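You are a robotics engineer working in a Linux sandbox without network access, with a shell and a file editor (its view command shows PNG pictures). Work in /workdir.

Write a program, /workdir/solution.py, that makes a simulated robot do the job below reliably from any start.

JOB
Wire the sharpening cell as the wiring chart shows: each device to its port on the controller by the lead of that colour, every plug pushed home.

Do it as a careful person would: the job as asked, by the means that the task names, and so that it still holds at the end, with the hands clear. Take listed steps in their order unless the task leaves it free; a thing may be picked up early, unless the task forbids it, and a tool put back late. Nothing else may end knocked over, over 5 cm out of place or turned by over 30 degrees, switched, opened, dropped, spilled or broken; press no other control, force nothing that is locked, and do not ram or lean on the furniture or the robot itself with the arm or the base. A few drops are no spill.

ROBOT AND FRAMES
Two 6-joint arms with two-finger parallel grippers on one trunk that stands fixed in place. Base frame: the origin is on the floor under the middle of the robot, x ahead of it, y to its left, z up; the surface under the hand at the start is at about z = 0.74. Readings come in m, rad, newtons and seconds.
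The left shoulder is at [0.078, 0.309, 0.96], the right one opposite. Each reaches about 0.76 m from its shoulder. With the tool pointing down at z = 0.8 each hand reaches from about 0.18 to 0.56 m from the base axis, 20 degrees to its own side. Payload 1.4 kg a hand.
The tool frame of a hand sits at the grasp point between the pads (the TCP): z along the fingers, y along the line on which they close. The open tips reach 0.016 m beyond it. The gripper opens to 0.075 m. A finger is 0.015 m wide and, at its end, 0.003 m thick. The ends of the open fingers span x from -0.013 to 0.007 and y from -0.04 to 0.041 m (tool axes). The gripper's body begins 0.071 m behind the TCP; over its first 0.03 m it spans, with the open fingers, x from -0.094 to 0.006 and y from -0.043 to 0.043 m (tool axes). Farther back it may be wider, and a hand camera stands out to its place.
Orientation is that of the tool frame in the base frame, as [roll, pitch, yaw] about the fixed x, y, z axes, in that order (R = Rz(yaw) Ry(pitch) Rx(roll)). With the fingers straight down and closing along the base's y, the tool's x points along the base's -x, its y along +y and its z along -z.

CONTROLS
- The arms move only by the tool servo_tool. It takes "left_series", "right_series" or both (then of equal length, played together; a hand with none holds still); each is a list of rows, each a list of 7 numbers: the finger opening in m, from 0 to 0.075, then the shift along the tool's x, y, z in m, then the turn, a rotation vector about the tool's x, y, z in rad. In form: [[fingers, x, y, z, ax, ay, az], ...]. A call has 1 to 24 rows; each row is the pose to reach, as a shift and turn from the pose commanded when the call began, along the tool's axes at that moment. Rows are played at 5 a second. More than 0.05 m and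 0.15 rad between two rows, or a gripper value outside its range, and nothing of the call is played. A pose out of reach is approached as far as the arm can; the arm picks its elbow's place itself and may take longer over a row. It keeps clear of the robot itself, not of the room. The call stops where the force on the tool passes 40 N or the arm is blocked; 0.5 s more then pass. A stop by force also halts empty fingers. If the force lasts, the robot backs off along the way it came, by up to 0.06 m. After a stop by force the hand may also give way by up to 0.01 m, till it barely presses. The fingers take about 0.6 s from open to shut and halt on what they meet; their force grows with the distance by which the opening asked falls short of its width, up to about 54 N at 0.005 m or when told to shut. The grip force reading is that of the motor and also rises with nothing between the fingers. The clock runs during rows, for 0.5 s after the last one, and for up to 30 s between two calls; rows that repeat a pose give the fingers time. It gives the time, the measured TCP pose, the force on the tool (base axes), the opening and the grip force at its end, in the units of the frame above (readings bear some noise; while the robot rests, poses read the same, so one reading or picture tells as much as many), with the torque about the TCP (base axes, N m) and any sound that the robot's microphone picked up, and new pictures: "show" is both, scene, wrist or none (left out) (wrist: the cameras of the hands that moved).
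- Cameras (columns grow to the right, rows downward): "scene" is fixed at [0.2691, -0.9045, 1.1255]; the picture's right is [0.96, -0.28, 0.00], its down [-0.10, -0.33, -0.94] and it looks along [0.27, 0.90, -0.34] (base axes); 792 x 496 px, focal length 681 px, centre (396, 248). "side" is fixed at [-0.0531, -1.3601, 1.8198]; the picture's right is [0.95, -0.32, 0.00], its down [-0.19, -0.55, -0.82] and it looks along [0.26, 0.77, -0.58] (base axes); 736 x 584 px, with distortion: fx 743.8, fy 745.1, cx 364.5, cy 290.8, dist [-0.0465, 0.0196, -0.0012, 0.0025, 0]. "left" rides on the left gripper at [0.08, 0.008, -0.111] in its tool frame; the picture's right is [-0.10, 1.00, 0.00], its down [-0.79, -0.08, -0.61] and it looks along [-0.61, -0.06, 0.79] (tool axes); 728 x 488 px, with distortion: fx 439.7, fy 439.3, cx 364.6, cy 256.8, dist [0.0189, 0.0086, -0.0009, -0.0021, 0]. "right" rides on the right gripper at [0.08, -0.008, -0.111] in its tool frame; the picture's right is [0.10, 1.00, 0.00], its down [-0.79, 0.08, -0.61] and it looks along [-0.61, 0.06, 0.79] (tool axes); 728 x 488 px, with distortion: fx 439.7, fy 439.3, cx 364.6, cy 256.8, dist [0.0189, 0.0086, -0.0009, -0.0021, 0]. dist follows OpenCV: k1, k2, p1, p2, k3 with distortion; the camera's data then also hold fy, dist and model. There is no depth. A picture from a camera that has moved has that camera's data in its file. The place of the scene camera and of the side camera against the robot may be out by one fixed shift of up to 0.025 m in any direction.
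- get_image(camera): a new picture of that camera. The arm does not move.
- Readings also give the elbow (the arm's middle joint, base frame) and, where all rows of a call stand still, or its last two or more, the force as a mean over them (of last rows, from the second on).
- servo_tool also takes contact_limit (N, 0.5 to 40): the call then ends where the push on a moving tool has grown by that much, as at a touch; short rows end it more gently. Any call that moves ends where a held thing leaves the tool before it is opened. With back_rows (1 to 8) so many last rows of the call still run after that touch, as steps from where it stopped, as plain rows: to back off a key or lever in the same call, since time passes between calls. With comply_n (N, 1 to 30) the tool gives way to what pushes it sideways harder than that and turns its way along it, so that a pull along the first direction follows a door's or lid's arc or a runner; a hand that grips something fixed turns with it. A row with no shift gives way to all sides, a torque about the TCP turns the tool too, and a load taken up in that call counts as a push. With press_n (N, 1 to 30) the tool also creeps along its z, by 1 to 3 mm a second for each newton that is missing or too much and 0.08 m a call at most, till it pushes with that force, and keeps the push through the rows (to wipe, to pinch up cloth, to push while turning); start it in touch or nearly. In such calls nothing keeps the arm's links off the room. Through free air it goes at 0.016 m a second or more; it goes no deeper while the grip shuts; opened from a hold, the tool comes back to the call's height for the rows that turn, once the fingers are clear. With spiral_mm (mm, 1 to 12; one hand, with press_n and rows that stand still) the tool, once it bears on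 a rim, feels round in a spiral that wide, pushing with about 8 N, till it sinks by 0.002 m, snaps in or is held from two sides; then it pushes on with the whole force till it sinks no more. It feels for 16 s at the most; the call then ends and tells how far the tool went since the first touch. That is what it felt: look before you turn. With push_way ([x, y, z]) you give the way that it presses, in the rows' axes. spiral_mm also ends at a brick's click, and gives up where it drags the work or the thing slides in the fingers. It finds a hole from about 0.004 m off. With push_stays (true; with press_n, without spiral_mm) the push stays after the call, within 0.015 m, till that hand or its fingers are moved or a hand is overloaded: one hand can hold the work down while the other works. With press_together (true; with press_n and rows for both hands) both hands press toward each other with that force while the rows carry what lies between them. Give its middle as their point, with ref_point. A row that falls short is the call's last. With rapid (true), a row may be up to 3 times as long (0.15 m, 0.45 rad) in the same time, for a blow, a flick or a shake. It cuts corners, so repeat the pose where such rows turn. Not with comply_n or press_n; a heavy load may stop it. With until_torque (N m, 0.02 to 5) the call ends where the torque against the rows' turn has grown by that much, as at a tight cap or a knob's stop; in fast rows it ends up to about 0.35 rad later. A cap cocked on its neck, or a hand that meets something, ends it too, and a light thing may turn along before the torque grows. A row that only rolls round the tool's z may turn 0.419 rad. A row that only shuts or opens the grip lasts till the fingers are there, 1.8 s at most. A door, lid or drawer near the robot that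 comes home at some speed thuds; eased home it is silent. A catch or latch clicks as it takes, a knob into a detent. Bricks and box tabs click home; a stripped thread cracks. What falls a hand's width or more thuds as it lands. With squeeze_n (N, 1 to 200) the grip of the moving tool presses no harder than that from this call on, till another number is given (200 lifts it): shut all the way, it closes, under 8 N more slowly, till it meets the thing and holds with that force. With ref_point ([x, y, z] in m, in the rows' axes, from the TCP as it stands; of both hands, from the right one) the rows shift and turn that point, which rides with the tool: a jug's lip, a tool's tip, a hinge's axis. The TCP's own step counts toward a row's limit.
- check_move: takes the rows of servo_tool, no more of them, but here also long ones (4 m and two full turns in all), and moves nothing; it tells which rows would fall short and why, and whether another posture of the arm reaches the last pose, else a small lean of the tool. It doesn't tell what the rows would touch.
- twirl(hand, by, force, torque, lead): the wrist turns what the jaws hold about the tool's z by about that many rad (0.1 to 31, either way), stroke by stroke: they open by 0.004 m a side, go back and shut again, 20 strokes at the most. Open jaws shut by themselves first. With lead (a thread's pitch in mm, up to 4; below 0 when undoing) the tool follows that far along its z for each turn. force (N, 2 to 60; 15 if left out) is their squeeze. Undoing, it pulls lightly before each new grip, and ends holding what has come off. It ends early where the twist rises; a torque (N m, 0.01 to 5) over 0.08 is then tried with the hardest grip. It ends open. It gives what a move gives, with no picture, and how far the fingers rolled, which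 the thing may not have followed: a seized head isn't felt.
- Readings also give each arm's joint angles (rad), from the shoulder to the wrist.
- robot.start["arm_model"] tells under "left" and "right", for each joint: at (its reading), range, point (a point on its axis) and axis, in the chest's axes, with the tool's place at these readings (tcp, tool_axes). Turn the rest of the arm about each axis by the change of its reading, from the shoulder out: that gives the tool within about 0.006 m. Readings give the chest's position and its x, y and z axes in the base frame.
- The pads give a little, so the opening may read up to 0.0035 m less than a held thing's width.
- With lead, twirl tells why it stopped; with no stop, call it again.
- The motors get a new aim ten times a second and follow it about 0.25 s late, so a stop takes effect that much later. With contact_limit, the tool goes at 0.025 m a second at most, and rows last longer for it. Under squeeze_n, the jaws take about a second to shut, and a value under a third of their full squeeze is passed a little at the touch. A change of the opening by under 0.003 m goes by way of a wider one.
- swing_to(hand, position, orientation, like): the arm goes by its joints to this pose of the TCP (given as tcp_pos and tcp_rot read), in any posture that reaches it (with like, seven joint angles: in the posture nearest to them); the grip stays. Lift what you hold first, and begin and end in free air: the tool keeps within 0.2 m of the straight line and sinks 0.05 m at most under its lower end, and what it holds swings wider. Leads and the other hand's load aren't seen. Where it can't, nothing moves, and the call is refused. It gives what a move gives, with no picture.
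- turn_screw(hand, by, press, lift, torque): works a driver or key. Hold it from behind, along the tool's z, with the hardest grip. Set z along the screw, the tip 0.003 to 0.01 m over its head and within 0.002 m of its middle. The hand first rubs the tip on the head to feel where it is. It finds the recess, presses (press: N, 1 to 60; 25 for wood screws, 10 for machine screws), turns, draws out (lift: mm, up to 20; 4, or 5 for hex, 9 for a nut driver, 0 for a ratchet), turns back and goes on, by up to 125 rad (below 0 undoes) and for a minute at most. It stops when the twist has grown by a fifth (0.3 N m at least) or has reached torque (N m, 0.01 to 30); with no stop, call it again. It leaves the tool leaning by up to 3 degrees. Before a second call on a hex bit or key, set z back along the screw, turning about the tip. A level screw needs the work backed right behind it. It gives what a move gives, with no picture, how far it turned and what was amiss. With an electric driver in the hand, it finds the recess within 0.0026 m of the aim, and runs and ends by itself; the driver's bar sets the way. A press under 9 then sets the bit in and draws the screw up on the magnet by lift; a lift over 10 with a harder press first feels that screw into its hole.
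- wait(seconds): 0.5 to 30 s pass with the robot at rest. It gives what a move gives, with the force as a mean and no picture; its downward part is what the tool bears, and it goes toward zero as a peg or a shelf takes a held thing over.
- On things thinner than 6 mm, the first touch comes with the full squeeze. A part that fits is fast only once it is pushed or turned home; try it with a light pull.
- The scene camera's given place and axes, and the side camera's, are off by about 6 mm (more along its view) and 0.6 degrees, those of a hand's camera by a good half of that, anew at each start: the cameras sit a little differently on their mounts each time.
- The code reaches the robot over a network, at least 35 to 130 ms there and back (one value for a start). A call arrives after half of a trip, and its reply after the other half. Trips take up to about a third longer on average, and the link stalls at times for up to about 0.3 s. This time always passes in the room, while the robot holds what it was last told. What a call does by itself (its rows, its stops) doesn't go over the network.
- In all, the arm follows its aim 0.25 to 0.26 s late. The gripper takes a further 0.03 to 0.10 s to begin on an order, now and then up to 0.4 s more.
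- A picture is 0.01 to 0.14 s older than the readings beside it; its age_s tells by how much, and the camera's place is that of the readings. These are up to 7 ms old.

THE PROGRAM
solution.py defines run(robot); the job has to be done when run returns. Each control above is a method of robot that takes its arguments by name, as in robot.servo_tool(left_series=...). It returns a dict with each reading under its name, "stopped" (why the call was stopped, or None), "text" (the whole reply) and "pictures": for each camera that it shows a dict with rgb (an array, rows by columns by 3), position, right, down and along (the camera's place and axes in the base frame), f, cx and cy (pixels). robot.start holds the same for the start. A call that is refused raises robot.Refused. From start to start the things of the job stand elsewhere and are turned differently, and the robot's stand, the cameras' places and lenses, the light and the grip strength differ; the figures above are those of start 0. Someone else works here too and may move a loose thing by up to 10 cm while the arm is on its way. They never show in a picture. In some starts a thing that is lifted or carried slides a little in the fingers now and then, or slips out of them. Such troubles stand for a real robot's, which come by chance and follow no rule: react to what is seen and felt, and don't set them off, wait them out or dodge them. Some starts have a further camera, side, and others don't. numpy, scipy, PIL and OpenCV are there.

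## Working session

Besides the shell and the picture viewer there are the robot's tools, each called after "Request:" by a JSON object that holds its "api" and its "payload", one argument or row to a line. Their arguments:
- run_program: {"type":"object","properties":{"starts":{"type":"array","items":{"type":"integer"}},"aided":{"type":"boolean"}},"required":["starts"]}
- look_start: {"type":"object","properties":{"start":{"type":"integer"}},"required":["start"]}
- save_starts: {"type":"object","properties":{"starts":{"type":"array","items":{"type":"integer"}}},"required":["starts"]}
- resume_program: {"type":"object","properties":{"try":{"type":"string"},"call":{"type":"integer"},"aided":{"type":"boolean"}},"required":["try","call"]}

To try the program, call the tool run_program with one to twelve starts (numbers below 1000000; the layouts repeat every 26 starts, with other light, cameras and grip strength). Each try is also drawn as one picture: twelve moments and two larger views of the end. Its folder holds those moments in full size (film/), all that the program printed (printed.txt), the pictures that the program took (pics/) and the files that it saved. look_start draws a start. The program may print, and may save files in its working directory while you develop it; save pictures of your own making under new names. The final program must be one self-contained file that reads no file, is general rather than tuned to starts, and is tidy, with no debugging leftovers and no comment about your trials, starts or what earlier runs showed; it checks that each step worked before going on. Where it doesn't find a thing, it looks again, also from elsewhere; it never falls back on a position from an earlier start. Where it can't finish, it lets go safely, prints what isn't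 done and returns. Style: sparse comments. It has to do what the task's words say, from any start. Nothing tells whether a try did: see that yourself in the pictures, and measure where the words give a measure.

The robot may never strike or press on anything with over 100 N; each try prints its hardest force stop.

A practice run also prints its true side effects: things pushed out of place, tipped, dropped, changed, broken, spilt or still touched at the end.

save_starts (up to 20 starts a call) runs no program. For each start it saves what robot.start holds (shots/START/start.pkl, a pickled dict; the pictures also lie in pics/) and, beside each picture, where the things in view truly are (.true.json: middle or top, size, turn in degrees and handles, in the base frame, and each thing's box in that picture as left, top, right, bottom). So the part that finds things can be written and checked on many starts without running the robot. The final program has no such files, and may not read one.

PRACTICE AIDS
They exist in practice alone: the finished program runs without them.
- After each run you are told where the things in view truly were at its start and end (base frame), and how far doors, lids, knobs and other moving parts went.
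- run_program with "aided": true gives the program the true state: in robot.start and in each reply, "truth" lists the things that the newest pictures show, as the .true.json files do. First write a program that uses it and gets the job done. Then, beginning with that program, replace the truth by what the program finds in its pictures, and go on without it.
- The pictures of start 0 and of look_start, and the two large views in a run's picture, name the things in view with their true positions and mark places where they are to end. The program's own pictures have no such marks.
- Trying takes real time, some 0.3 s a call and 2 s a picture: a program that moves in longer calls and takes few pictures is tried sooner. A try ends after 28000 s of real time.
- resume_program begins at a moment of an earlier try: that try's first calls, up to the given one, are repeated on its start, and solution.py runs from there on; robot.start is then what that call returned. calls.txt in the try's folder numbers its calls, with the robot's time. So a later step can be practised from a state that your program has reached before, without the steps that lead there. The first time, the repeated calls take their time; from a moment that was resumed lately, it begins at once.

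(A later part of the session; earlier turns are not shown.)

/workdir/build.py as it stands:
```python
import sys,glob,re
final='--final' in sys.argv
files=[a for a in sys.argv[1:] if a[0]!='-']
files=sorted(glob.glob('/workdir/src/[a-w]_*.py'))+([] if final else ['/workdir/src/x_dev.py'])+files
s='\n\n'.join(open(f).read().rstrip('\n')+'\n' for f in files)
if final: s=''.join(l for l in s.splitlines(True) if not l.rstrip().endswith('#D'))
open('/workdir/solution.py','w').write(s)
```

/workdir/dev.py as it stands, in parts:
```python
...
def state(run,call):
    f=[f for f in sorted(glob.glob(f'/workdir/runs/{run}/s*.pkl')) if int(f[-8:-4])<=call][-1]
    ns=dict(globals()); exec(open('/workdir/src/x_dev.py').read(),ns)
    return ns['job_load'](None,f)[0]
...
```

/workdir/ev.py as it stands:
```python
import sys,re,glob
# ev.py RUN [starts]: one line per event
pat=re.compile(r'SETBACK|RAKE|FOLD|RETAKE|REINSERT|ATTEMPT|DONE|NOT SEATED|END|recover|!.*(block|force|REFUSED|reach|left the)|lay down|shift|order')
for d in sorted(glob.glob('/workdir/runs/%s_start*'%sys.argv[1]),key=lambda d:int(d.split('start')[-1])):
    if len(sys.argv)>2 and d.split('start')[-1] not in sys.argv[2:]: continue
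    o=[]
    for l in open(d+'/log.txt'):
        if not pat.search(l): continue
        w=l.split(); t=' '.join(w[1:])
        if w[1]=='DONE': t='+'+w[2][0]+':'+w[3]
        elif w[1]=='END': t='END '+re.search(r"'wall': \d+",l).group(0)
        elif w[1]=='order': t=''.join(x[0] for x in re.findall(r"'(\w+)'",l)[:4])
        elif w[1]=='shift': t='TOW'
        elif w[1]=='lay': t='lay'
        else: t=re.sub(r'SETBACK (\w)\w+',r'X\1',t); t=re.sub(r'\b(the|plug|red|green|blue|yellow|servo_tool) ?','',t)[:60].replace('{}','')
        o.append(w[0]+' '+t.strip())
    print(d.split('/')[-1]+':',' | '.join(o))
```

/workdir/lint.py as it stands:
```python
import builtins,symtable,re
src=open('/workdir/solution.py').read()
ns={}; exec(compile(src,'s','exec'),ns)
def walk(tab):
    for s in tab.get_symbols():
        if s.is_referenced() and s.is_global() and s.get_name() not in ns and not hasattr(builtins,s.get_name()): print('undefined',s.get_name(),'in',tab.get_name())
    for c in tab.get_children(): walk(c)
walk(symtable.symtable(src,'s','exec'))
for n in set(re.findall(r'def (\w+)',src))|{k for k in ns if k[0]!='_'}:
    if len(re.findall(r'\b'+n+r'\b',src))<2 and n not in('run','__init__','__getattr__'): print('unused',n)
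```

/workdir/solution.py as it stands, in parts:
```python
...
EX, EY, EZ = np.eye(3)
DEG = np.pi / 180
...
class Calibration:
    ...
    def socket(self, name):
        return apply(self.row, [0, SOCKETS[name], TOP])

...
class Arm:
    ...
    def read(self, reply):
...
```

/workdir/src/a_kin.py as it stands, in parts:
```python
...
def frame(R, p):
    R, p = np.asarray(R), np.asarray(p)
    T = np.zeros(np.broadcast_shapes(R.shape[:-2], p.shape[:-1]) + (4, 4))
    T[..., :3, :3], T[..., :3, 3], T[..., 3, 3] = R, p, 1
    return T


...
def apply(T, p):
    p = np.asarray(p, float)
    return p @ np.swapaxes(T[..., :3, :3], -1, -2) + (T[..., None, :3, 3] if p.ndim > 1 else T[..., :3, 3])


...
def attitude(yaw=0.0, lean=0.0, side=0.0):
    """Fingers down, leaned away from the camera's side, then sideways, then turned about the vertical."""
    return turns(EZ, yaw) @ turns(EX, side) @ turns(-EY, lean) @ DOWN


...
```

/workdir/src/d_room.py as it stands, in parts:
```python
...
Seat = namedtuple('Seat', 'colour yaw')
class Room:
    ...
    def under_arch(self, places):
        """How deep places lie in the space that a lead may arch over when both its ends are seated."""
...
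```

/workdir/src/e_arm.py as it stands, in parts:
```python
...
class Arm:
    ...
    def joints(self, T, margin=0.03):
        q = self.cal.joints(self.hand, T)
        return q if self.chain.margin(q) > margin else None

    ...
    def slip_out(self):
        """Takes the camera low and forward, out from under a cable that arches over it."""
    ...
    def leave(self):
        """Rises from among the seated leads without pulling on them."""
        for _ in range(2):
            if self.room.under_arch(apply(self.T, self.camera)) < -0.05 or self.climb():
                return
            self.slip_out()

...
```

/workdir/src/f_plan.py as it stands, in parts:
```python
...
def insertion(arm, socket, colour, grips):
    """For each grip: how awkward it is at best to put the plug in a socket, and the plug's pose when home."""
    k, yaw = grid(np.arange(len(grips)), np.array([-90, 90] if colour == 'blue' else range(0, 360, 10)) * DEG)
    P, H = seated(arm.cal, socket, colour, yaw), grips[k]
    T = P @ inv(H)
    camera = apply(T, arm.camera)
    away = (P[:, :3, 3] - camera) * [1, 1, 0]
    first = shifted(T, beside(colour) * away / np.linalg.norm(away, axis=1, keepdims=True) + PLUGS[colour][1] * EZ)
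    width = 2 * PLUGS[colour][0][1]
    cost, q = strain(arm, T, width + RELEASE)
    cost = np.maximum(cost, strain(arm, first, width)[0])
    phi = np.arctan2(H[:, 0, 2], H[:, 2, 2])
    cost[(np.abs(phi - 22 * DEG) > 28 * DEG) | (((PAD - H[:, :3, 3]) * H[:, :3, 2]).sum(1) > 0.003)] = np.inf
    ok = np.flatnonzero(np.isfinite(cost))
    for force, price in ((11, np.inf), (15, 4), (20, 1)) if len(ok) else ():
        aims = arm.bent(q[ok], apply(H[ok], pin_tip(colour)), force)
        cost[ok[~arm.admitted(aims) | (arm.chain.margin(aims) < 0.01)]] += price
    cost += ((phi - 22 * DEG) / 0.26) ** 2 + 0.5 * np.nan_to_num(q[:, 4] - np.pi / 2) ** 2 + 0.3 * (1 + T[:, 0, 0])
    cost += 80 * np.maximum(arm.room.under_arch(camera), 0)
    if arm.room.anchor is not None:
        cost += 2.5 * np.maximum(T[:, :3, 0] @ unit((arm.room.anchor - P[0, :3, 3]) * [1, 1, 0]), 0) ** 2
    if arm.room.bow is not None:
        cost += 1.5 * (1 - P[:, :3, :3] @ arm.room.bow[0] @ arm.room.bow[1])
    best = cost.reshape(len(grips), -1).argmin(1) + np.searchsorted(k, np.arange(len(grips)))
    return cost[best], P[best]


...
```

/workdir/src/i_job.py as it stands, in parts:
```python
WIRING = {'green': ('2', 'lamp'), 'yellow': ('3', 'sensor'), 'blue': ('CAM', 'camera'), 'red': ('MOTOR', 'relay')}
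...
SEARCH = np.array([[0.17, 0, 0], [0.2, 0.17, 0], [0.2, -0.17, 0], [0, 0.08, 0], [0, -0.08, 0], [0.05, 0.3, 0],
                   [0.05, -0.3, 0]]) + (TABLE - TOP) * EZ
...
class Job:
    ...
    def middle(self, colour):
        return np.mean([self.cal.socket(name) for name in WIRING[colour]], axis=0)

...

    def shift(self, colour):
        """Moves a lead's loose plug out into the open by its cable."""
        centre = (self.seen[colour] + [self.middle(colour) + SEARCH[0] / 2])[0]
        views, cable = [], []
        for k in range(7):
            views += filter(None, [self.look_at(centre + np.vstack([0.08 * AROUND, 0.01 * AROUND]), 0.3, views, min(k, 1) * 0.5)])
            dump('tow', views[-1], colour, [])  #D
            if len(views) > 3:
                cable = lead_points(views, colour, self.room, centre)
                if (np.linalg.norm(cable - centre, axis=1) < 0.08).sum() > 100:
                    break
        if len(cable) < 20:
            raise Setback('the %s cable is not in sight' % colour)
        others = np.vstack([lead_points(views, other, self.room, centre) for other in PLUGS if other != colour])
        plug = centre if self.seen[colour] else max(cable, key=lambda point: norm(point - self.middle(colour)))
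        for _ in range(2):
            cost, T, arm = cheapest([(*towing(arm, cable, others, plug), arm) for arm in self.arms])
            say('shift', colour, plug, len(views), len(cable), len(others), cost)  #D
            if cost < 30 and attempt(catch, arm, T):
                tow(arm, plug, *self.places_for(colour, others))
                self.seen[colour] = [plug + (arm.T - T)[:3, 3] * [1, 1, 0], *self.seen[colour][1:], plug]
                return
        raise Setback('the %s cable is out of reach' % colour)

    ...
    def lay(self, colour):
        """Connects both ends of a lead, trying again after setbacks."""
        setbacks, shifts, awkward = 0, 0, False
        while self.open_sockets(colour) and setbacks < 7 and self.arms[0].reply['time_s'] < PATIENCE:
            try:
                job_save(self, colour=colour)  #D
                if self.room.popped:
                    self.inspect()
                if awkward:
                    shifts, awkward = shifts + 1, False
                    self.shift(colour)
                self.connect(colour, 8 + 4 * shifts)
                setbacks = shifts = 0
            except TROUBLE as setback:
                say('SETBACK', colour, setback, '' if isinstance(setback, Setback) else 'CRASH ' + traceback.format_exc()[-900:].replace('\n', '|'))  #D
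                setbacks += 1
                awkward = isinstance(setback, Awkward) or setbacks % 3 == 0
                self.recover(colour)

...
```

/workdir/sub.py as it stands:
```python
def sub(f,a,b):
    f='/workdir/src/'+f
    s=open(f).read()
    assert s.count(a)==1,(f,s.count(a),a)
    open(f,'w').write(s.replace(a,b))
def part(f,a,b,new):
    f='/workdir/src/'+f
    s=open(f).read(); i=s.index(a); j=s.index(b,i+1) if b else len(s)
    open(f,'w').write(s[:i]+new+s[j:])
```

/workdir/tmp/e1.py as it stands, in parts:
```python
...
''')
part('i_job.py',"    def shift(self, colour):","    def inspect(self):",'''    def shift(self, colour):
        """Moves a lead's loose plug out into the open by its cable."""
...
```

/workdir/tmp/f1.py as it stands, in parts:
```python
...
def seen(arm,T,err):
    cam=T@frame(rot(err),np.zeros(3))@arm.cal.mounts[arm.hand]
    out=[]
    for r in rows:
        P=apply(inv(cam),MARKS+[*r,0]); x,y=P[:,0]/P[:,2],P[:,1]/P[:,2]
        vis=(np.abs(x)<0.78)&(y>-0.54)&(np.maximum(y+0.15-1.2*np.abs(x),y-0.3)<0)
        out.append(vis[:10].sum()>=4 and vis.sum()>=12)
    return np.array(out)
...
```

```bash
cd /workdir && grep -n "^def \|^class " src/g_find.py && sed -n '/^def lead_points/,/^def seat_gap/p' src/g_find.py && sed -n '/^def lead_mask/,/^def blobs/p' src/g_find.py && sed -n '/^def cable_end/,/^def /p' src/g_find.py
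```

```text
9:def lead_mask(view, colour, room):
24:def overlaps(view, room):
37:def blobs(view, colour, room):
55:def crossing_point(a, uv_a, b, uv_b):
63:def cable_at_rear(view, colour, C):
76:def pointing(yaw, dip, roll=0.0):
80:def fit_loose(views, pixels, colour, centre, guess=None):
114:def resting(plug, colour, room):
131:def find_plugs(views, colour, room, known):
159:def find_again(view, plug, colour, room):
173:def cable_end(view, colour, room, origin):
182:def lead_points(views, colour, room, centre):
199:def lettering(view, hole):
210:def note_labels(view, room):
222:def by_label(view, socket, room):
233:def seat_gap(view, socket, room):
247:def is_home(readings, last):
256:def clutter(plug, colour, points):
268:def overlain(plug, colours, points):
277:def in_jaws(view, colour, room):
def lead_points(views, colour, room, centre):
    """The points round a centre at which three or more pictures show a lead, and none shows that it is not there."""
    steps = np.arange(-0.18, 0.18, 0.004)
    points = np.c_[tuple(grid(centre[0] + steps, centre[1] + steps, np.arange(TABLE + 0.002, 0.88, 0.004)))]

    def near(view, mask, within):
        P = apply(inv(view.T), points)
        away = sample(cv2.distanceTransform(1 - mask.astype(np.uint8), cv2.DIST_L2, 5), view.pixels(P))
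        return away < within * view.f[0] / np.maximum(P[:, 2], 0.05), view.inside(view.pixels(P))

    points = points[sum(np.logical_and(*near(view, lead_mask(view, colour, room), 0.0025)) for view in views) >= 3]
    for view in views:
        vivid, inside = near(view, view.vivid, 0.004)
        points = points[vivid | ~inside | view.covered(apply(inv(view.T), points))]
    return points


def lettering(view, hole):
    """The print on a box in front of a socket, as if seen from above, and the share of it that is in sight."""
    points = LABEL.reshape(-1, 3) + hole
    uv = view.project(points)
    coloured = sample(cv2.dilate(view.vivid.astype(np.float32), disc(7)), uv) > 0
    plain = view.inside(uv) & ~coloured & ~view.covered(apply(inv(view.T), points + 0.002 * EZ))
    grey = sample(view.grey, uv).reshape(LABEL.shape[:2])
    ink = 1 - grey / cv2.morphologyEx(grey, cv2.MORPH_CLOSE, disc(13))
    return (ink * plain.reshape(ink.shape)).astype(np.float32), plain.mean()


def note_labels(view, room):
    """Keeps the sharpest picture of the print by each open socket."""
    marks = view.marks()
    pairs = match_marks(marks, apply(room.cal.row, MARKS), 0.004)
    for i, j in pairs[pairs[:, 0] < len(SOCKETS)]:
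        name, hole = list(SOCKETS)[i], view.on_level(marks[j, :2], TOP)
        ink, seen = lettering(view, hole)
        worth = view.scale(hole) * seen ** 4 * -unit(hole - view.T[:3, 3])[2]
        if worth > room.labels.get(name, (0.3 * view.scale(hole),))[0]:
            room.labels[name] = worth, ink[LABEL_RIM:-LABEL_RIM, LABEL_RIM:-LABEL_RIM]


def by_label(view, socket, room):
    """Where a picture has a socket, by the print in front of it; None if that is not made out."""
    if socket not in room.labels:
        return None
    hole = room.cal.socket(socket)
    match = cv2.matchTemplate(lettering(view, hole)[0], room.labels[socket][1], cv2.TM_CCOEFF_NORMED)
    at = np.array(np.unravel_index(match.argmax(), match.shape))
    say('  label', socket, match.max(), (at - LABEL_RIM) * LABEL_STEP * 1e3)  #D
    return hole + np.r_[(at - LABEL_RIM) * LABEL_STEP, 0] if match.max() > 0.5 else None


def seat_gap(view, socket, room):
def lead_mask(view, colour, room):
    """The pixels of a lead's colour over the table, without the lamp and the lead's seated plugs."""
    mask = (view.tint(colour) > 0.5).astype(np.uint8)
    plugs = [CORNERS * [0.011, 0.011, 0.019] + [0, SOCKETS[name], TOP + 0.019]
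             for name, seat in room.plugged.items() if seat.colour == colour]
    for body in [LAMP] * (colour != 'blue') + plugs:
        points = apply(inv(view.T) @ room.cal.row, body)
        if points[:, 2].min() > 0.02:
            mask[hull_mask(view, points) > 0] = 0
    v, u = np.nonzero(mask)
    x, y = (view.on_level(np.c_[u, v], TABLE)[:, :2] - room.cal.place).T
    mask[v, u] = (-0.115 < x) & (x < 0.42) & (np.abs(y) < 0.57)
    return mask


def overlaps(view, room):
    """The pairs of colours in which a picture shows the first lead lying across the second."""
    masks = {colour: cv2.morphologyEx(lead_mask(view, colour, room), cv2.MORPH_OPEN, np.ones((2, 2))) for colour in PLUGS}
    found = set()
    for upper, lower in permutations(masks, 2):
        _, _, stats, ends = cv2.connectedComponentsWithStats(cv2.dilate(masks[upper], disc(9)) & masks[lower])
        for a, b in combinations(ends[1:][stats[1:, 4] >= 4], 2):
            line = np.linspace(a, b, 11)
            if norm(a - b) < 32 and sample(masks[upper].astype(np.float32), line[4:7]).min() > 0.6:
                found.add((upper, lower))
    return found


def blobs(view, colour, room):
def cable_end(view, colour, room, origin):
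    """A place just beyond the farthest piece of a lead that a picture shows, in a list; empty if it shows none."""
    v, u = np.nonzero(cv2.morphologyEx(lead_mask(view, colour, room), cv2.MORPH_OPEN, np.ones((3, 3))))
    if len(u) < 60:
        return []
    end = max(view.on_level(np.c_[u, v], TABLE)[::5], key=lambda place: norm(place - origin))
    return [end + 0.03 * unit((end - origin) * [1, 1, 0])]


def lead_points(views, colour, room, centre):
```

```bash
cd /workdir && python3 - <<'E'
from sub import *
sub('i_job.py', '''    def shift(self, colour):
        """Moves a lead's loose plug out into the open by its cable."""
        centre = (self.seen[colour] + [self.middle(colour) + SEARCH[0] / 2])[0]
''', '''    def shift(self, colour, behind):
        """Moves a lead's loose plug out into the open by its cable; a lost one is sought before or behind the boxes."""
        seated = [self.cal.socket(name) - 0.04 * EX for name in WIRING[colour] if behind and name in self.room.plugged]
        centre = (self.seen[colour] + seated + [self.middle(colour) + SEARCH[0] / 2])[0]
''')
sub('i_job.py', "self.shift(colour)\n", "self.shift(colour, shifts % 2)\n")
E
cp -r src old/src_041 && python3 build.py && python3 lint.py | grep -v "in top"; python3 - <<'E'
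s=open('/workdir/solution.py').read()
a="    cost += 80 * np.maximum(arm.room.under_arch(camera), 0)\n"
assert a in s
s=s.replace(a,"    depth = arm.room.under_arch(camera)\n    if arm.room.under_arch(P[0, :3, 3]) > 0: cost += np.where(depth > -0.5, 120 * np.abs(depth - 0.017), 3) + ((phi - 33 * DEG) / 0.15) ** 2 - ((phi - 22 * DEG) / 0.26) ** 2\n")
open('/workdir/solution.py','w').write(s)
E
```

```text
unused LOG
unused job_load
unused NUM
```

```bash
cd /workdir && cat > tmp/f3.py <<'E'
from dev import *
import dev
dev.say=lambda *a:print('   ',*a)
for run in ['040_start53','040_start67','040_start48']:
    job=state(run,300); room=job.room; room.tried.clear(); room.anchor=room.bow=None
    for colour,socket,hand,az in [('red','MOTOR',0,30),('red','MOTOR',1,-30),('green','lamp',1,0),('yellow','sensor',0,20),('green','2',1,-30),('blue','CAM',0,0)]:
        room.plugged={n:Seat(c,0) for c,ns in WIRING.items() for n in ns}
        arm=job.arms[hand]; arm.plug=None; arm.opening=.018
        o=arm.other; o.q=o.joints(frame(attitude(0,25*DEG),[0.3,0.36*o.side,1.04]))
        T=frame(attitude(-az*DEG,32*DEG),job.cal.socket(socket)+[-.015,0,.075]); q=arm.joints(T,0)
        if q is None: print('no',socket); continue
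        arm.q=q; arm.follow=lambda p,pace:None
        print(run,socket,arm.hand,round(float(room.under_arch(apply(arm.T,arm.camera))),3)); t=time.time(); arm.slip_out()
E
PYTHONPATH=$PYTHONPATH:. python3 tmp/f3.py | paste - - - | cut -c1-200
```

```text
040_start53 MOTOR left -0.02	    SLIP OUT left [ 0.393 -0.135  0.845] [ 0.287 -0.065  0.896] 22	      slip 29.999999999999996 24.0 0.855
040_start53 MOTOR right -0.021	    SLIP OUT right [ 0.393 -0.135  0.844] [ 0.287 -0.205  0.896] 78	      slip 0.0 12.0 0.855
040_start53 lamp right -0.037	    SLIP OUT right [ 0.393 -0.23   0.844] [ 0.266 -0.238  0.896] 52	      slip -14.999999999999998 36.0 0.855
040_start53 sensor left -0.029	    SLIP OUT left [0.393 0.17  0.845] [0.277 0.221 0.897] 86	      slip 0.0 12.0 0.855
040_start53 2 right -0.021	    SLIP OUT right [ 0.393 -0.009  0.844] [ 0.287 -0.079  0.896] 96	      slip 0.0 12.0 0.855
040_start53 CAM left -0.037	    SLIP OUT left [0.393 0.075 0.845] [0.267 0.083 0.896] 98	      slip 0.0 12.0 0.855
040_start67 MOTOR left -0.021	    SLIP OUT left [ 0.335 -0.138  0.844] [ 0.23  -0.067  0.896] 52	      slip 14.999999999999998 24.0 0.855
040_start67 MOTOR right -0.021	    SLIP OUT right [ 0.336 -0.138  0.845] [ 0.23  -0.208  0.896] 78	      slip 0.0 12.0 0.855
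040_start67 lamp right -0.037	    SLIP OUT right [ 0.335 -0.233  0.845] [ 0.209 -0.241  0.896] 52	      slip -14.999999999999998 36.0 0.855
040_start67 sensor left -0.029	    SLIP OUT left [0.335 0.167 0.845] [0.219 0.218 0.896] 86	      slip 0.0 12.0 0.855
040_start67 2 right -0.021	    SLIP OUT right [ 0.336 -0.012  0.844] [ 0.23  -0.082  0.896] 98	      slip 0.0 12.0 0.855
040_start67 CAM left -0.038	    SLIP OUT left [0.335 0.072 0.844] [0.209 0.08  0.896] 98	      slip 0.0 12.0 0.855
040_start48 MOTOR left -0.02	    SLIP OUT left [ 0.384 -0.086  0.844] [ 0.278 -0.016  0.896] 50	      slip 14.999999999999998 24.0 0.855
040_start48 MOTOR right -0.021	    SLIP OUT right [ 0.384 -0.087  0.845] [ 0.278 -0.157  0.896] 78	      slip 0.0 12.0 0.855
040_start48 lamp right -0.037	    SLIP OUT right [ 0.383 -0.182  0.845] [ 0.257 -0.19   0.896] 52	      slip -14.999999999999998 36.0 0.855
040_start48 sensor left -0.029	    SLIP OUT left [0.384 0.219 0.845] [0.268 0.27  0.896] 86	      slip 0.0 12.0 0.855
040_start48 2 right -0.021	    SLIP OUT right [0.384 0.039 0.844] [ 0.278 -0.031  0.896] 82	      slip 0.0 12.0 0.855
040_start48 CAM left -0.037	    SLIP OUT left [0.384 0.124 0.844] [0.257 0.132 0.896] 98	      slip 0.0 12.0 0.855
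```

```bash
cd /workdir && sed -i 's/under_arch(apply(self.T, self.camera)) < -0.05/under_arch(apply(self.T, self.camera)) < -0.08/' src/e_arm.py solution.py && grep -c "< -0.08 or" solution.py && rm -rf old/src_041 && cp -r src old/src_041
```

```text
1
```

Request:
{"api": "run_program", "payload": {
  "starts": [78,79,93,105,119,80,81,82,83,84,85,86],
  "aided": true
}}

```text
start 78: the program ran to its end; ended at 1207 s after 820 calls; force stops 0; side effects: none; picture: runs/041_start78/film.png
truly, at the start (base frame, m): blue lead middle [0.611, 0.245, 0.742]; blue plug middle [0.493, 0.282, 0.745], turned -73.0 degrees; blue plug middle [0.534, 0.148, 0.745], turned -73.0 degrees; yellow lead middle [0.556, 0.051, 0.743]; yellow plug middle [0.448, 0.116, 0.746], turned -87.0 degrees; yellow plug middle [0.455, -0.023, 0.746], turned -87.0 degrees; green lead middle [0.557, -0.129, 0.743]; green plug middle [0.448, -0.066, 0.746], turned -86.0 degrees; green plug middle [0.457, -0.206, 0.746], turned -86.0 degrees; red lead middle [0.613, -0.397, 0.743]; red plug middle [0.544, -0.294, 0.746], turned -112.0 degrees; red plug middle [0.492, -0.424, 0.746], turned -112.0 degrees; door lever middle [0.039, 0.572, 1.021], turned to -0.0 degrees (shut 0.0, open 40.0)
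truly, at the end (base frame, m): blue lead middle [0.262, 0.142, 0.845]; blue plug middle [0.304, 0.24, 0.784], turned -2.0 degrees; blue plug middle [0.304, 0.025, 0.784], turned -178.0 degrees; yellow lead middle [0.328, 0.001, 0.81]; yellow plug middle [0.305, 0.12, 0.782], turned 11.0 degrees; yellow plug middle [0.305, -0.101, 0.782], turned -139.0 degrees; green lead middle [0.336, -0.187, 0.799]; green plug middle [0.305, -0.059, 0.782], turned -62.0 degrees; green plug middle [0.305, -0.28, 0.782], turned 60.0 degrees; red lead middle [0.354, -0.302, 0.838]; red plug middle [0.305, -0.186, 0.784], turned -61.0 degrees; red plug middle [0.305, -0.4, 0.784], turned 41.0 degrees; door lever middle [0.039, 0.572, 1.021], turned to -0.0 degrees (shut 0.0, open 40.0)
truly, parts that move: door lever turns from 0 (shut) to 40 (open) degrees: -0 at the start, -0 to -0 on the way, -0 at the end
All four leads are plugged in.

start 79: the program ran to its end; ended at 1642 s after 1114 calls; force stops 0; side effects: none; picture: runs/041_start79/film.png
truly, at the start (base frame, m): blue lead middle [0.682, 0.117, 0.743]; blue plug middle [0.593, 0.228, 0.745], turned -115.0 degrees; blue plug middle [0.588, 0.09, 0.746], turned -126.0 degrees; yellow lead middle [0.647, -0.003, 0.744]; yellow plug middle [0.525, 0.009, 0.746], turned -66.0 degrees; yellow plug middle [0.58, -0.111, 0.746], turned -60.0 degrees; green lead middle [0.71, -0.16, 0.744]; green plug middle [0.66, -0.027, 0.746], turned -124.0 degrees; green plug middle [0.599, -0.166, 0.746], turned -117.0 degrees; red lead middle [0.664, -0.338, 0.743]; red plug middle [0.557, -0.276, 0.746], turned -86.0 degrees; red plug middle [0.567, -0.416, 0.746], turned -86.0 degrees
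truly, at the end (base frame, m): blue lead middle [0.442, 0.178, 0.854]; blue plug middle [0.405, 0.075, 0.784], turned 1.0 degrees; blue plug middle [0.405, 0.29, 0.784], turned 0.0 degrees; yellow lead middle [0.439, 0.07, 0.802]; yellow plug middle [0.405, -0.051, 0.782], turned 32.0 degrees; yellow plug middle [0.405, 0.17, 0.782], turned 1.0 degrees; green lead middle [0.413, -0.126, 0.817]; green plug middle [0.405, -0.23, 0.782], turned -180.0 degrees; green plug middle [0.405, -0.009, 0.782], turned -133.0 degrees; red lead middle [0.459, -0.239, 0.825]; red plug middle [0.405, -0.135, 0.784], turned -30.0 degrees; red plug middle [0.405, -0.35, 0.784], turned 1.0 degrees; door lever middle [0.139, 0.622, 1.021], turned to -0.0 degrees (shut 0.0, open 40.0)
truly, parts that move: door lever turns from 0 (shut) to 40 (open) degrees: -0 at the start, -0 to -0 on the way, -0 at the end
All four leads are plugged in.

start 93: the program ran to its end; ended at 1281 s after 897 calls; force stops 1, the hardest at 40 N; side effects: none; picture: runs/041_start93/film.png
truly, at the start (base frame, m): blue lead middle [0.713, 0.139, 0.744]; blue plug middle [0.616, 0.217, 0.745], turned -94.0 degrees; blue plug middle [0.606, 0.077, 0.745], turned -94.0 degrees; yellow lead middle [0.625, 0.077, 0.744]; yellow plug middle [0.511, 0.13, 0.746], turned -81.0 degrees; yellow plug middle [0.533, -0.008, 0.746], turned -80.0 degrees; green lead middle [0.622, -0.024, 0.743]; green plug middle [0.537, 0.069, 0.746], turned -104.0 degrees; green plug middle [0.503, -0.067, 0.746], turned -104.0 degrees; red lead middle [0.722, -0.336, 0.743]; red plug middle [0.638, -0.242, 0.746], turned -103.0 degrees; red plug middle [0.606, -0.378, 0.746], turned -103.0 degrees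; door lever middle [0.089, 0.622, 1.021], turned to -0.0 degrees (shut 0.0, open 40.0)
truly, at the end (base frame, m): blue lead middle [0.363, 0.157, 0.809]; blue plug middle [0.354, 0.29, 0.784], turned -1.0 degrees; blue plug middle [0.355, 0.075, 0.784], turned 178.0 degrees; yellow lead middle [0.367, 0.062, 0.808]; yellow plug middle [0.355, 0.17, 0.782], turned -151.0 degrees; yellow plug middle [0.355, -0.051, 0.782], turned -158.0 degrees; green lead middle [0.396, -0.116, 0.837]; green plug middle [0.355, -0.009, 0.782], turned 138.0 degrees; green plug middle [0.355, -0.23, 0.782], turned -38.0 degrees; red lead middle [0.393, -0.237, 0.845]; red plug middle [0.355, -0.135, 0.784], turned -30.0 degrees; red plug middle [0.355, -0.35, 0.784], turned -59.0 degrees; door lever middle [0.089, 0.622, 1.021], turned to -0.0 degrees (shut 0.0, open 40.0)
truly, parts that move: door lever turns from 0 (shut) to 40 (open) degrees: -0 at the start, -0 to -0 on the way, -0 at the end
All four leads are plugged in.

start 105: the program ran to its end; ended at 1385 s after 976 calls; force stops 0; side effects: none; picture: runs/041_start105/film.png
truly, at the start (base frame, m): blue lead middle [0.682, 0.117, 0.743]; blue plug middle [0.593, 0.228, 0.745], turned -115.0 degrees; blue plug middle [0.588, 0.09, 0.746], turned -126.0 degrees; yellow lead middle [0.647, -0.003, 0.744]; yellow plug middle [0.525, 0.009, 0.746], turned -66.0 degrees; yellow plug middle [0.58, -0.111, 0.746], turned -60.0 degrees; green lead middle [0.71, -0.16, 0.744]; green plug middle [0.66, -0.027, 0.746], turned -124.0 degrees; green plug middle [0.599, -0.166, 0.746], turned -117.0 degrees; red lead middle [0.664, -0.338, 0.743]; red plug middle [0.557, -0.276, 0.746],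 turned -86.0 degrees; red plug middle [0.567, -0.416, 0.746], turned -86.0 degrees
truly, at the end (base frame, m): blue lead middle [0.431, 0.157, 0.813]; blue plug middle [0.404, 0.075, 0.784], turned 0.0 degrees; blue plug middle [0.405, 0.289, 0.784], turned -179.0 degrees; yellow lead middle [0.432, 0.091, 0.829]; yellow plug middle [0.405, 0.17, 0.782], turned 169.0 degrees; yellow plug middle [0.405, -0.051, 0.782], turned -147.0 degrees; green lead middle [0.453, -0.113, 0.817]; green plug middle [0.405, -0.23, 0.782], turned 89.0 degrees; green plug middle [0.405, -0.009, 0.782], turned -133.0 degrees; red lead middle [0.459, -0.242, 0.829]; red plug middle [0.405, -0.136, 0.784], turned -30.0 degrees; red plug middle [0.405, -0.35, 0.784], turned 0.0 degrees; door lever middle [0.139, 0.622, 1.021], turned to -0.0 degrees (shut 0.0, open 40.0)
truly, parts that move: door lever turns from 0 (shut) to 40 (open) degrees: -0 at the start, -0 to -0 on the way, -0 at the end; socket switch turns from -7 (shut) to 7 (open) degrees: -7 at the start, -7 to -7 on the way, -7 at the end; second socket switch turns from -7 (shut) to 7 (open) degrees: 7 at the start, 7 to 7 on the way, 7 at the end
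All four leads are plugged in.

start 119: the program ran to its end; ended at 1161 s after 797 calls; force stops 0; side effects: none; picture: runs/041_start119/film.png
truly, at the start (base frame, m): blue lead middle [0.713, 0.139, 0.744]; blue plug middle [0.616, 0.217, 0.745], turned -94.0 degrees; blue plug middle [0.606, 0.077, 0.745], turned -94.0 degrees; yellow lead middle [0.625, 0.077, 0.744]; yellow plug middle [0.511, 0.13, 0.746], turned -81.0 degrees; yellow plug middle [0.533, -0.008, 0.746], turned -80.0 degrees; green lead middle [0.622, -0.024, 0.743]; green plug middle [0.537, 0.069, 0.746], turned -104.0 degrees; green plug middle [0.503, -0.067, 0.746], turned -104.0 degrees; red lead middle [0.722, -0.336, 0.743]; red plug middle [0.638, -0.242, 0.746], turned -103.0 degrees; red plug middle [0.606, -0.378, 0.746], turned -103.0 degrees; door lever middle [0.089, 0.622, 1.021], turned to -0.0 degrees (shut 0.0, open 40.0)
truly, at the end (base frame, m): blue lead middle [0.37, 0.174, 0.812]; blue plug middle [0.355, 0.29, 0.784], turned 0.0 degrees; blue plug middle [0.355, 0.075, 0.784], turned 179.0 degrees; yellow lead middle [0.4, 0.051, 0.84]; yellow plug middle [0.355, 0.17, 0.782], turned 121.0 degrees; yellow plug middle [0.355, -0.051, 0.782], turned -149.0 degrees; green lead middle [0.337, -0.116, 0.875]; green plug middle [0.355, -0.009, 0.782], turned -42.0 degrees; green plug middle [0.355, -0.23, 0.782], turned 142.0 degrees; red lead middle [0.407, -0.243, 0.818]; red plug middle [0.355, -0.135, 0.784], turned -31.0 degrees; red plug middle [0.355, -0.35, 0.784], turned -59.0 degrees; door lever middle [0.089, 0.622, 1.021], turned to -0.0 degrees (shut 0.0, open 40.0)
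truly, parts that move: door lever turns from 0 (shut) to 40 (open) degrees: -0 at the start, -0 to -0 on the way, -0 at the end; socket switch turns from -7 (shut) to 7 (open) degrees: -7 at the start, -7 to -7 on the way, -7 at the end; second socket switch turns from -7 (shut) to 7 (open) degrees: 7 at the start, 7 to 7 on the way, 7 at the end
All four leads are plugged in.

start 80: the program ran to its end; ended at 1343 s after 894 calls; force stops 0; side effects: none; picture: runs/041_start80/film.png
truly, at the start (base frame, m): blue lead middle [0.664, 0.201, 0.742]; blue plug middle [0.601, 0.308, 0.745], turned -116.0 degrees; blue plug middle [0.541, 0.182, 0.745], turned -116.0 degrees; yellow lead middle [0.703, 0.088, 0.745]; yellow plug middle [0.606, 0.106, 0.746], turned -79.0 degrees; yellow plug middle [0.634, -0.031, 0.746], turned -79.0 degrees; green lead middle [0.706, -0.072, 0.743]; green plug middle [0.604, 0.018, 0.746], turned -80.0 degrees; green plug middle [0.629, -0.12, 0.746], turned -80.0 degrees; red lead middle [0.711, -0.227, 0.743]; red plug middle [0.581, -0.181, 0.746], turned -60.0 degrees; red plug middle [0.651, -0.302, 0.746], turned -60.0 degrees
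truly, at the end (base frame, m): blue lead middle [0.437, 0.222, 0.822]; blue plug middle [0.405, 0.339, 0.784], turned -180.0 degrees; blue plug middle [0.405, 0.125, 0.784], turned -179.0 degrees; yellow lead middle [0.45, 0.099, 0.821]; yellow plug middle [0.405, 0.22, 0.782], turned 169.0 degrees; yellow plug middle [0.405, -0.001, 0.782], turned -140.0 degrees; green lead middle [0.427, -0.081, 0.838]; green plug middle [0.405, 0.041, 0.782], turned -32.0 degrees; green plug middle [0.405, -0.18, 0.782], turned -30.0 degrees; red lead middle [0.457, -0.207, 0.821]; red plug middle [0.405, -0.086, 0.784], turned -30.0 degrees; red plug middle [0.405, -0.3, 0.784], turned 90.0 degrees; door lever middle [0.139, 0.672, 1.021], turned to -0.0 degrees (shut 0.0, open 40.0)
truly, parts that move: door lever turns from 0 (shut) to 40 (open) degrees: -0 at the start, -0 to -0 on the way, -0 at the end; socket switch turns from -7 (shut) to 7 (open) degrees: -7 at the start, -7 to -7 on the way, -7 at the end
All four leads are plugged in.

start 81: the program ran to its end; ended at 1598 s after 1200 calls; force stops 0; side effects: none; picture: runs/041_start81/film.png
truly, at the start (base frame, m): blue lead middle [0.718, 0.242, 0.742]; blue plug middle [0.657, 0.339, 0.745], turned -119.0 degrees; blue plug middle [0.589, 0.217, 0.745], turned -119.0 degrees; yellow lead middle [0.702, 0.039, 0.744]; yellow plug middle [0.629, 0.082, 0.746], turned -101.0 degrees; yellow plug middle [0.602, -0.055, 0.746], turned -101.0 degrees; green lead middle [0.709, -0.053, 0.744]; green plug middle [0.589, 0.003, 0.746], turned -77.0 degrees; green plug middle [0.62, -0.133, 0.746], turned -79.0 degrees; red lead middle [0.66, -0.204, 0.743]; red plug middle [0.545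, -0.156, 0.746], turned -81.0 degrees; red plug middle [0.573, -0.293, 0.746], turned -79.0 degrees
truly, at the end (base frame, m): blue lead middle [0.446, 0.225, 0.81]; blue plug middle [0.405, 0.34, 0.784], turned -1.0 degrees; blue plug middle [0.406, 0.125, 0.784], turned 180.0 degrees; yellow lead middle [0.438, 0.119, 0.803]; yellow plug middle [0.405, 0.22, 0.782], turned 80.0 degrees; yellow plug middle [0.405, -0.001, 0.782], turned -141.0 degrees; green lead middle [0.458, -0.065, 0.827]; green plug middle [0.405, 0.041, 0.782], turned -32.0 degrees; green plug middle [0.405, -0.18, 0.782], turned 0.0 degrees; red lead middle [0.442, -0.208, 0.829]; red plug middle [0.405, -0.3, 0.784], turned -90.0 degrees; red plug middle [0.405, -0.085, 0.784], turned -29.0 degrees; door lever middle [0.139, 0.672, 1.021], turned to -0.0 degrees (shut 0.0, open 40.0)
truly, parts that move: door lever turns from 0 (shut) to 40 (open) degrees: -0 at the start, -0 to -0 on the way, -0 at the end
All four leads are plugged in.

start 82: the program ran to its end; ended at 1565 s after 1056 calls; force stops 0; side effects: none; picture: runs/041_start82/film.png
truly, at the start (base frame, m): blue lead middle [0.632, 0.162, 0.743]; blue plug middle [0.542, 0.185, 0.745], turned -85.0 degrees; blue plug middle [0.555, 0.046, 0.745], turned -85.0 degrees; yellow lead middle [0.601, 0.022, 0.743]; yellow plug middle [0.495, 0.092, 0.746], turned -80.0 degrees; yellow plug middle [0.519, -0.046, 0.746], turned -80.0 degrees; green lead middle [0.6, -0.191, 0.745]; green plug middle [0.507, -0.137, 0.746], turned -95.0 degrees; green plug middle [0.495, -0.277, 0.746], turned -95.0 degrees; red lead middle [0.549, -0.27, 0.743]; red plug middle [0.464, -0.18, 0.746],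 turned -102.0 degrees; red plug middle [0.434, -0.317, 0.746], turned -102.0 degrees; wiring chart middle [0.734, -0.078, 0.888], turned -90.0 degrees
truly, at the end (base frame, m): blue lead middle [0.28, 0.146, 0.792]; blue plug middle [0.305, 0.24, 0.784], turned -1.0 degrees; blue plug middle [0.305, 0.025, 0.784], turned 1.0 degrees; yellow lead middle [0.318, 0.021, 0.789]; yellow plug middle [0.305, 0.12, 0.782], turned 141.0 degrees; yellow plug middle [0.305, -0.101, 0.782], turned -40.0 degrees; green lead middle [0.343, -0.158, 0.808]; green plug middle [0.305, -0.059, 0.782], turned -52.0 degrees; green plug middle [0.305, -0.28, 0.782], turned 161.0 degrees; red lead middle [0.3, -0.31, 0.816]; red plug middle [0.305, -0.186, 0.784], turned -51.0 degrees; red plug middle [0.305, -0.401, 0.784], turned -140.0 degrees; door lever middle [0.039, 0.572, 1.021], turned to -0.0 degrees (shut 0.0, open 40.0)
truly, parts that move: door lever turns from 0 (shut) to 40 (open) degrees: -0 at the start, -0 to -0 on the way, -0 at the end
All four leads are plugged in.

start 83: the program ran to its end; ended at 1401 s after 916 calls; force stops 0; side effects: none; picture: runs/041_start83/film.png
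truly, at the start (base frame, m): blue lead middle [0.569, 0.379, 0.742]; blue plug middle [0.445, 0.387, 0.745], turned -59.0 degrees; blue plug middle [0.517, 0.267, 0.745], turned -59.0 degrees; yellow lead middle [0.634, 0.065, 0.743]; yellow plug middle [0.548, 0.157, 0.746], turned -103.0 degrees; yellow plug middle [0.516, 0.02, 0.746], turned -103.0 degrees; green lead middle [0.605, -0.12, 0.743]; green plug middle [0.512, -0.035, 0.746], turned -98.0 degrees; green plug middle [0.491, -0.174, 0.746], turned -99.0 degrees; red lead middle [0.686, -0.261, 0.743]; red plug middle [0.61, -0.143, 0.746], turned -94.0 degrees; red plug middle [0.601, -0.283, 0.746], turned -94.0 degrees
truly, at the end (base frame, m): blue lead middle [0.392, 0.194, 0.851]; blue plug middle [0.354, 0.29, 0.784], turned 1.0 degrees; blue plug middle [0.355, 0.075, 0.784], turned -179.0 degrees; yellow lead middle [0.391, 0.06, 0.789]; yellow plug middle [0.355, 0.17, 0.782], turned 120.0 degrees; yellow plug middle [0.355, -0.051, 0.782], turned -158.0 degrees; green lead middle [0.402, -0.127, 0.822]; green plug middle [0.355, -0.009, 0.782], turned 140.0 degrees; green plug middle [0.355, -0.23, 0.783], turned -44.0 degrees; red lead middle [0.374, -0.25, 0.816]; red plug middle [0.355, -0.135, 0.784], turned -19.0 degrees; red plug middle [0.355, -0.35, 0.784], turned -58.0 degrees
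truly, parts that move: door lever turns from 0 (shut) to 40 (open) degrees: -0 at the start, -0 to -0 on the way, -0 at the end
All four leads are plugged in.

start 84: the program ran to its end; ended at 2279 s after 1660 calls; force stops 0; side effects: none; picture: runs/041_start84/film.png
truly, at the start (base frame, m): blue lead middle [0.688, 0.315, 0.742]; blue plug middle [0.566, 0.335, 0.745], turned -65.0 degrees; blue plug middle [0.625, 0.208, 0.745], turned -65.0 degrees; yellow lead middle [0.689, 0.074, 0.743]; yellow plug middle [0.564, 0.123, 0.746], turned -65.0 degrees; yellow plug middle [0.624, -0.004, 0.746], turned -65.0 degrees; green lead middle [0.702, -0.138, 0.743]; green plug middle [0.603, -0.082, 0.746], turned -89.0 degrees; green plug middle [0.606, -0.221, 0.746], turned -89.0 degrees; red lead middle [0.726, -0.224, 0.744]; red plug middle [0.628, -0.148, 0.746], turned -93.0 degrees; red plug middle [0.62, -0.288, 0.746], turned -93.0 degrees
truly, at the end (base frame, m): blue lead middle [0.399, 0.194, 0.795]; blue plug middle [0.405, 0.29, 0.784], turned -179.0 degrees; blue plug middle [0.405, 0.075, 0.784], turned 180.0 degrees; yellow lead middle [0.437, 0.051, 0.825]; yellow plug middle [0.405, 0.17, 0.782], turned 124.0 degrees; yellow plug middle [0.405, -0.051, 0.782], turned -136.0 degrees; green lead middle [0.402, -0.105, 0.83]; green plug middle [0.405, -0.009, 0.782], turned -161.0 degrees; green plug middle [0.405, -0.23, 0.782], turned -60.0 degrees; red lead middle [0.46, -0.249, 0.801]; red plug middle [0.405, -0.135, 0.784], turned -31.0 degrees; red plug middle [0.405, -0.35, 0.784], turned 1.0 degrees; door lever middle [0.139, 0.622, 1.021], turned to -0.0 degrees (shut 0.0, open 40.0)
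truly, parts that move: door lever turns from 0 (shut) to 40 (open) degrees: -0 at the start, -0 to -0 on the way, -0 at the end
All four leads are plugged in.

start 85: the program ran to its end; ended at 2810 s after 2204 calls; force stops 0; side effects: none; picture: runs/041_start85/film.png
truly, at the start (base frame, m): blue lead middle [0.645, 0.294, 0.742]; blue plug middle [0.541, 0.363, 0.745], turned -89.0 degrees; blue plug middle [0.543, 0.223, 0.745], turned -89.0 degrees; yellow lead middle [0.643, 0.001, 0.744]; yellow plug middle [0.545, 0.037, 0.746], turned -87.0 degrees; yellow plug middle [0.553, -0.102, 0.746], turned -87.0 degrees; green lead middle [0.644, -0.133, 0.743]; green plug middle [0.579, -0.063, 0.746], turned -112.0 degrees; green plug middle [0.526, -0.192, 0.746], turned -112.0 degrees; red lead middle [0.706, -0.3, 0.744]; red plug middle [0.601, -0.232, 0.746], turned -88.0 degrees; red plug middle [0.605, -0.371, 0.746], turned -88.0 degrees
truly, at the end (base frame, m): blue lead middle [0.38, 0.174, 0.869]; blue plug middle [0.355, 0.29, 0.784], turned -1.0 degrees; blue plug middle [0.355, 0.075, 0.784], turned 179.0 degrees; yellow lead middle [0.401, 0.049, 0.808]; yellow plug middle [0.355, 0.17, 0.782], turned 149.0 degrees; yellow plug middle [0.355, -0.051, 0.782], turned -139.0 degrees; green lead middle [0.369, -0.143, 0.811]; green plug middle [0.355, -0.23, 0.782], turned 123.0 degrees; green plug middle [0.355, -0.009, 0.782], turned -142.0 degrees; red lead middle [0.404, -0.245, 0.8]; red plug middle [0.355, -0.135, 0.784], turned -29.0 degrees; red plug middle [0.355, -0.35, 0.784], turned 91.0 degrees; door lever middle [0.089, 0.622, 1.021], turned to -0.0 degrees (shut 0.0, open 40.0)
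truly, parts that move: door lever turns from 0 (shut) to 40 (open) degrees: -0 at the start, -0 to -0 on the way, -0 at the end
All four leads are plugged in.

start 86: the program ran to its end; ended at 1389 s after 941 calls; force stops 0; side effects: none; picture: runs/041_start86/film.png
truly, at the start (base frame, m): blue lead middle [0.641, 0.09, 0.744]; blue plug middle [0.592, 0.21, 0.745], turned -127.0 degrees; blue plug middle [0.523, 0.089, 0.745], turned -127.0 degrees; yellow lead middle [0.673, 0.082, 0.743]; yellow plug middle [0.56, 0.149, 0.746], turned -92.0 degrees; yellow plug middle [0.575, 0.006, 0.747], turned -86.0 degrees; green lead middle [0.639, -0.057, 0.743]; green plug middle [0.513, -0.045, 0.746], turned -61.0 degrees; green plug middle [0.58, -0.169, 0.746], turned -63.0 degrees; red lead middle [0.658, -0.376, 0.743]; red plug middle [0.562, -0.298, 0.746], turned -95.0 degrees; red plug middle [0.549, -0.437, 0.746], turned -95.0 degrees; door lever middle [0.139, 0.622, 1.021], turned to -0.0 degrees (shut 0.0, open 40.0)
truly, at the end (base frame, m): blue lead middle [0.454, 0.172, 0.841]; blue plug middle [0.405, 0.29, 0.784], turned -179.0 degrees; blue plug middle [0.405, 0.075, 0.784], turned -180.0 degrees; yellow lead middle [0.379, 0.082, 0.827]; yellow plug middle [0.405, 0.17, 0.782], turned -149.0 degrees; yellow plug middle [0.405, -0.051, 0.782], turned -122.0 degrees; green lead middle [0.451, -0.126, 0.818]; green plug middle [0.405, -0.009, 0.782], turned -30.0 degrees; green plug middle [0.405, -0.23, 0.782], turned -1.0 degrees; red lead middle [0.436, -0.256, 0.82]; red plug middle [0.405, -0.135, 0.784], turned 40.0 degrees; red plug middle [0.405, -0.35, 0.784], turned 60.0 degrees; door lever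 middle [0.139, 0.622, 1.021], turned to -0.0 degrees (shut 0.0, open 40.0)
truly, parts that move: door lever turns from 0 (shut) to 40 (open) degrees: -0 at the start, -0 to -0 on the way, -0 at the end
All four leads are plugged in.
```

```bash
cd /workdir; python3 ev.py 041 | sed -E 's/ \| [0-9]+ \+[a-z]:[A-Za-z0-9]+/ +/g' | cut -c1-1100; grep -H -B2 -A4 "SLIP OUT" runs/041_*/log.txt | cut -c9-190 | head -70; grep -h " climb " runs/041_*/log.txt | python3 -c "
import sys,re,numpy as np
z=[(float(re.findall(r'\((.*?)\)',l)[0].split()[2]),l.strip().endswith('True')) for l in sys.stdin]
for h in (False,True):
    a=np.array([v for v,k in z if k==h]); print(h,len(a),np.percentile(a,[0,1,5,25,50,75,100]).round(1), np.sort(a)[:12])"
```

```text
041_start78: 37 gybr + + + | 308 Xy lies badly for hands | 322 TOW + + + + + | 820 END 'wall': 1806
041_start79: 35 gryb + | 147 Xg is not between fingers + + + + | 589 RETAKE fingers caught more than + | 733 ! stopped in row 3 (right hand): arm was blocked; commanded | 762 ! stopped in row 3 (right hand): arm was blocked; commanded | 811 ! stopped in row 3 (right hand): arm was blocked; commanded | 815 ATTEMPT failed did not go into CAM + | 936 Xb lies badly for hands | 949 TOW + | 1114 END 'wall': 2299
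041_start80: 35 ygbr + + + + + + + + | 803 NOT SEATED MOTOR + | 894 END 'wall': 1971
041_start81: 35 ygbr + + + | 417 ATTEMPT failed did not go into lamp | 536 ATTEMPT failed did not go into lamp | 646 ATTEMPT failed did not go into lamp | 648 Xg does not go into lamp | 648 lay | 683 Xg is not seen in fingers | 683 lay + + + + + | 1200 END 'wall': 2257
041_start82: 37 gbyr | 87 RAKE (-0.845 -0.535 0.000) -4.50 0.045 + + | 269 RETAKE fingers caught more than + + + | 614 RETAKE fingers caught more than + + | 770 Xr lies badly for hands | 785 TOW | 796 ATTEMPT failed fingers did not catch cable | 796 TOW | 806 ATTEMPT failed fingers did not catch cable | 806 Xr cable is out of reach | 840 Xr fingers do not get down to | 855 TOW | 893 Xr is not between fingers | 919 Xr is not between fingers + | 1056 END 'wall': 2226
041_start83: 35 ybrg + + + | 303 Xb fingers do not get down to | 318 TOW | 358 Xb is no longer where it was | 375 Xb is no longer where it was | 391 TOW + + + | 734 RETAKE hands did not meet to pass + + | 916 END 'wall': 1911
041_start84: 35 ybrg + + + + + + | 735 ATTEMPT failed did not go into 2 | 816 ATTEMPT failed did not go into 2 | 899 ATTEMPT failed did not go into 2 | 901 Xg does not go into 2 | 901 lay | 1086 ATTEMPT failed did not go into 2 | 1177 ATTEMPT failed did not go into 2 | 1264 ATTEMPT failed did not go into 2 | 1266 Xg does not go into 2 | 1266 lay | 1319 Xg fingers do not get down to | 1334 TOW | 1397 RETAKE hands did not meet to pass | 1418 RETAKE hands did not meet to pass | 1435 RETAKE hands did not meet to pass | 1440 Xg hands cannot pass | 1440 lay + + | 1660 END 'wall': 3726
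041_start85: 35 ygbr + + | 216 RETAKE has shifted in fingers | 335 ATTEMPT failed did not go into 2 | 413 ATTEMPT failed did not go into 2 | 487 ATTEMPT failed did not go into 2 | 489 Xg does not go into 2 | 489 lay + | 712 ATTEMPT failed did not go into lamp | 822 ATTEMPT failed did not go into lamp | 922 ATTEMPT failed did not go into lamp | 924 Xg does not go into lamp | 924 lay | 1048 ATTEMPT failed did not go into lamp | 1150 ATTEMPT failed did not go into lamp | 1263 ATTEMPT failed did not go into lamp | 1265 Xg does not go into lamp | 1265 lay + + + + + | 1781 NOT SEATED CAM | 1781 NOT SEATED MOTOR + + | 2006 NOT SEATED MOTOR | 2051 Xr fingers do not get down to | 2073 TOW | 2088 ATTEMPT failed fingers did not catch cable | 2088 TOW | 2106 ATTEMPT failed fingers did not catch cable | 2106 Xr cable is out of reach + | 2204 END 'wall': 3994
041_start86: 35 bygr + + + + + + + | 685 Xr lies badly for hands | 698 TOW | 709 ATTEMPT failed fingers did not catch cable | 709 TOW | 812 ATTEMPT failed something holds back + | 861 NOT SEATED MOTOR + | 941 END 'wall': 2094
041_start93: 35 bygr + + | 291 Xy hands cannot pass | 291 lay + | 382 Xy is no longer where it was | 410 ! stopped in row 1 (right hand): force on tool passed its li + + + + + | 897 END 'wall': 1818
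041_start105: 35 gryb + + + + + + | 761 ATTEMPT failed did not go into CAM + | 877 RETAKE hands did not meet to pass + | 976 END 'wall': 2256
041_start119: 35 bygr + + + + + + + + | 797 END 'wall': 1775
_start119/log.txt- 665 DONE red MOTOR (0.875 -0.484 -0.020)
_start119/log.txt- 668 climb left 0.88 (2.2 11.9 -31.5) (3.3 -1.7 -13.9) False
_start119/log.txt: 668 SLIP OUT left (0.339 -0.113 0.849) (0.237 -0.047 0.911) 49
_start119/log.txt- 668   slip 0 24.00 0.85
_start119/log.txt- 671 climb left 0.88 (-2.4 4.1 -8.7) (-0.4 -0.6 -2.0) False
_start119/log.txt- 672 climb left 0.92 (-0.3 2.0 -1.5) (0.3 -0.4 -1.7) False
_start119/log.txt- 679 find red 0 right [] 1 TRUE [0.355, -0.136, 0.784] t2 y-31.0 z[0.76, 0.807] [0.55, -0.313, 0.746] t90 y5.0 z[0.74, 0.753]
False 245 [-31.5  -4.6  -2.3  -1.   -0.3   0.7   6.2] [-31.5  -8.7  -5.3  -3.6  -3.4  -3.3  -3.1  -3.   -2.8  -2.7  -2.5  -2.3]
True 162 [-10.2  -5.2  -3.4  -2.2  -1.2   0.    5. ] [-10.2  -6.   -4.7  -4.   -4.   -3.7  -3.7  -3.5  -3.4  -3.4  -3.4  -3.4]
```

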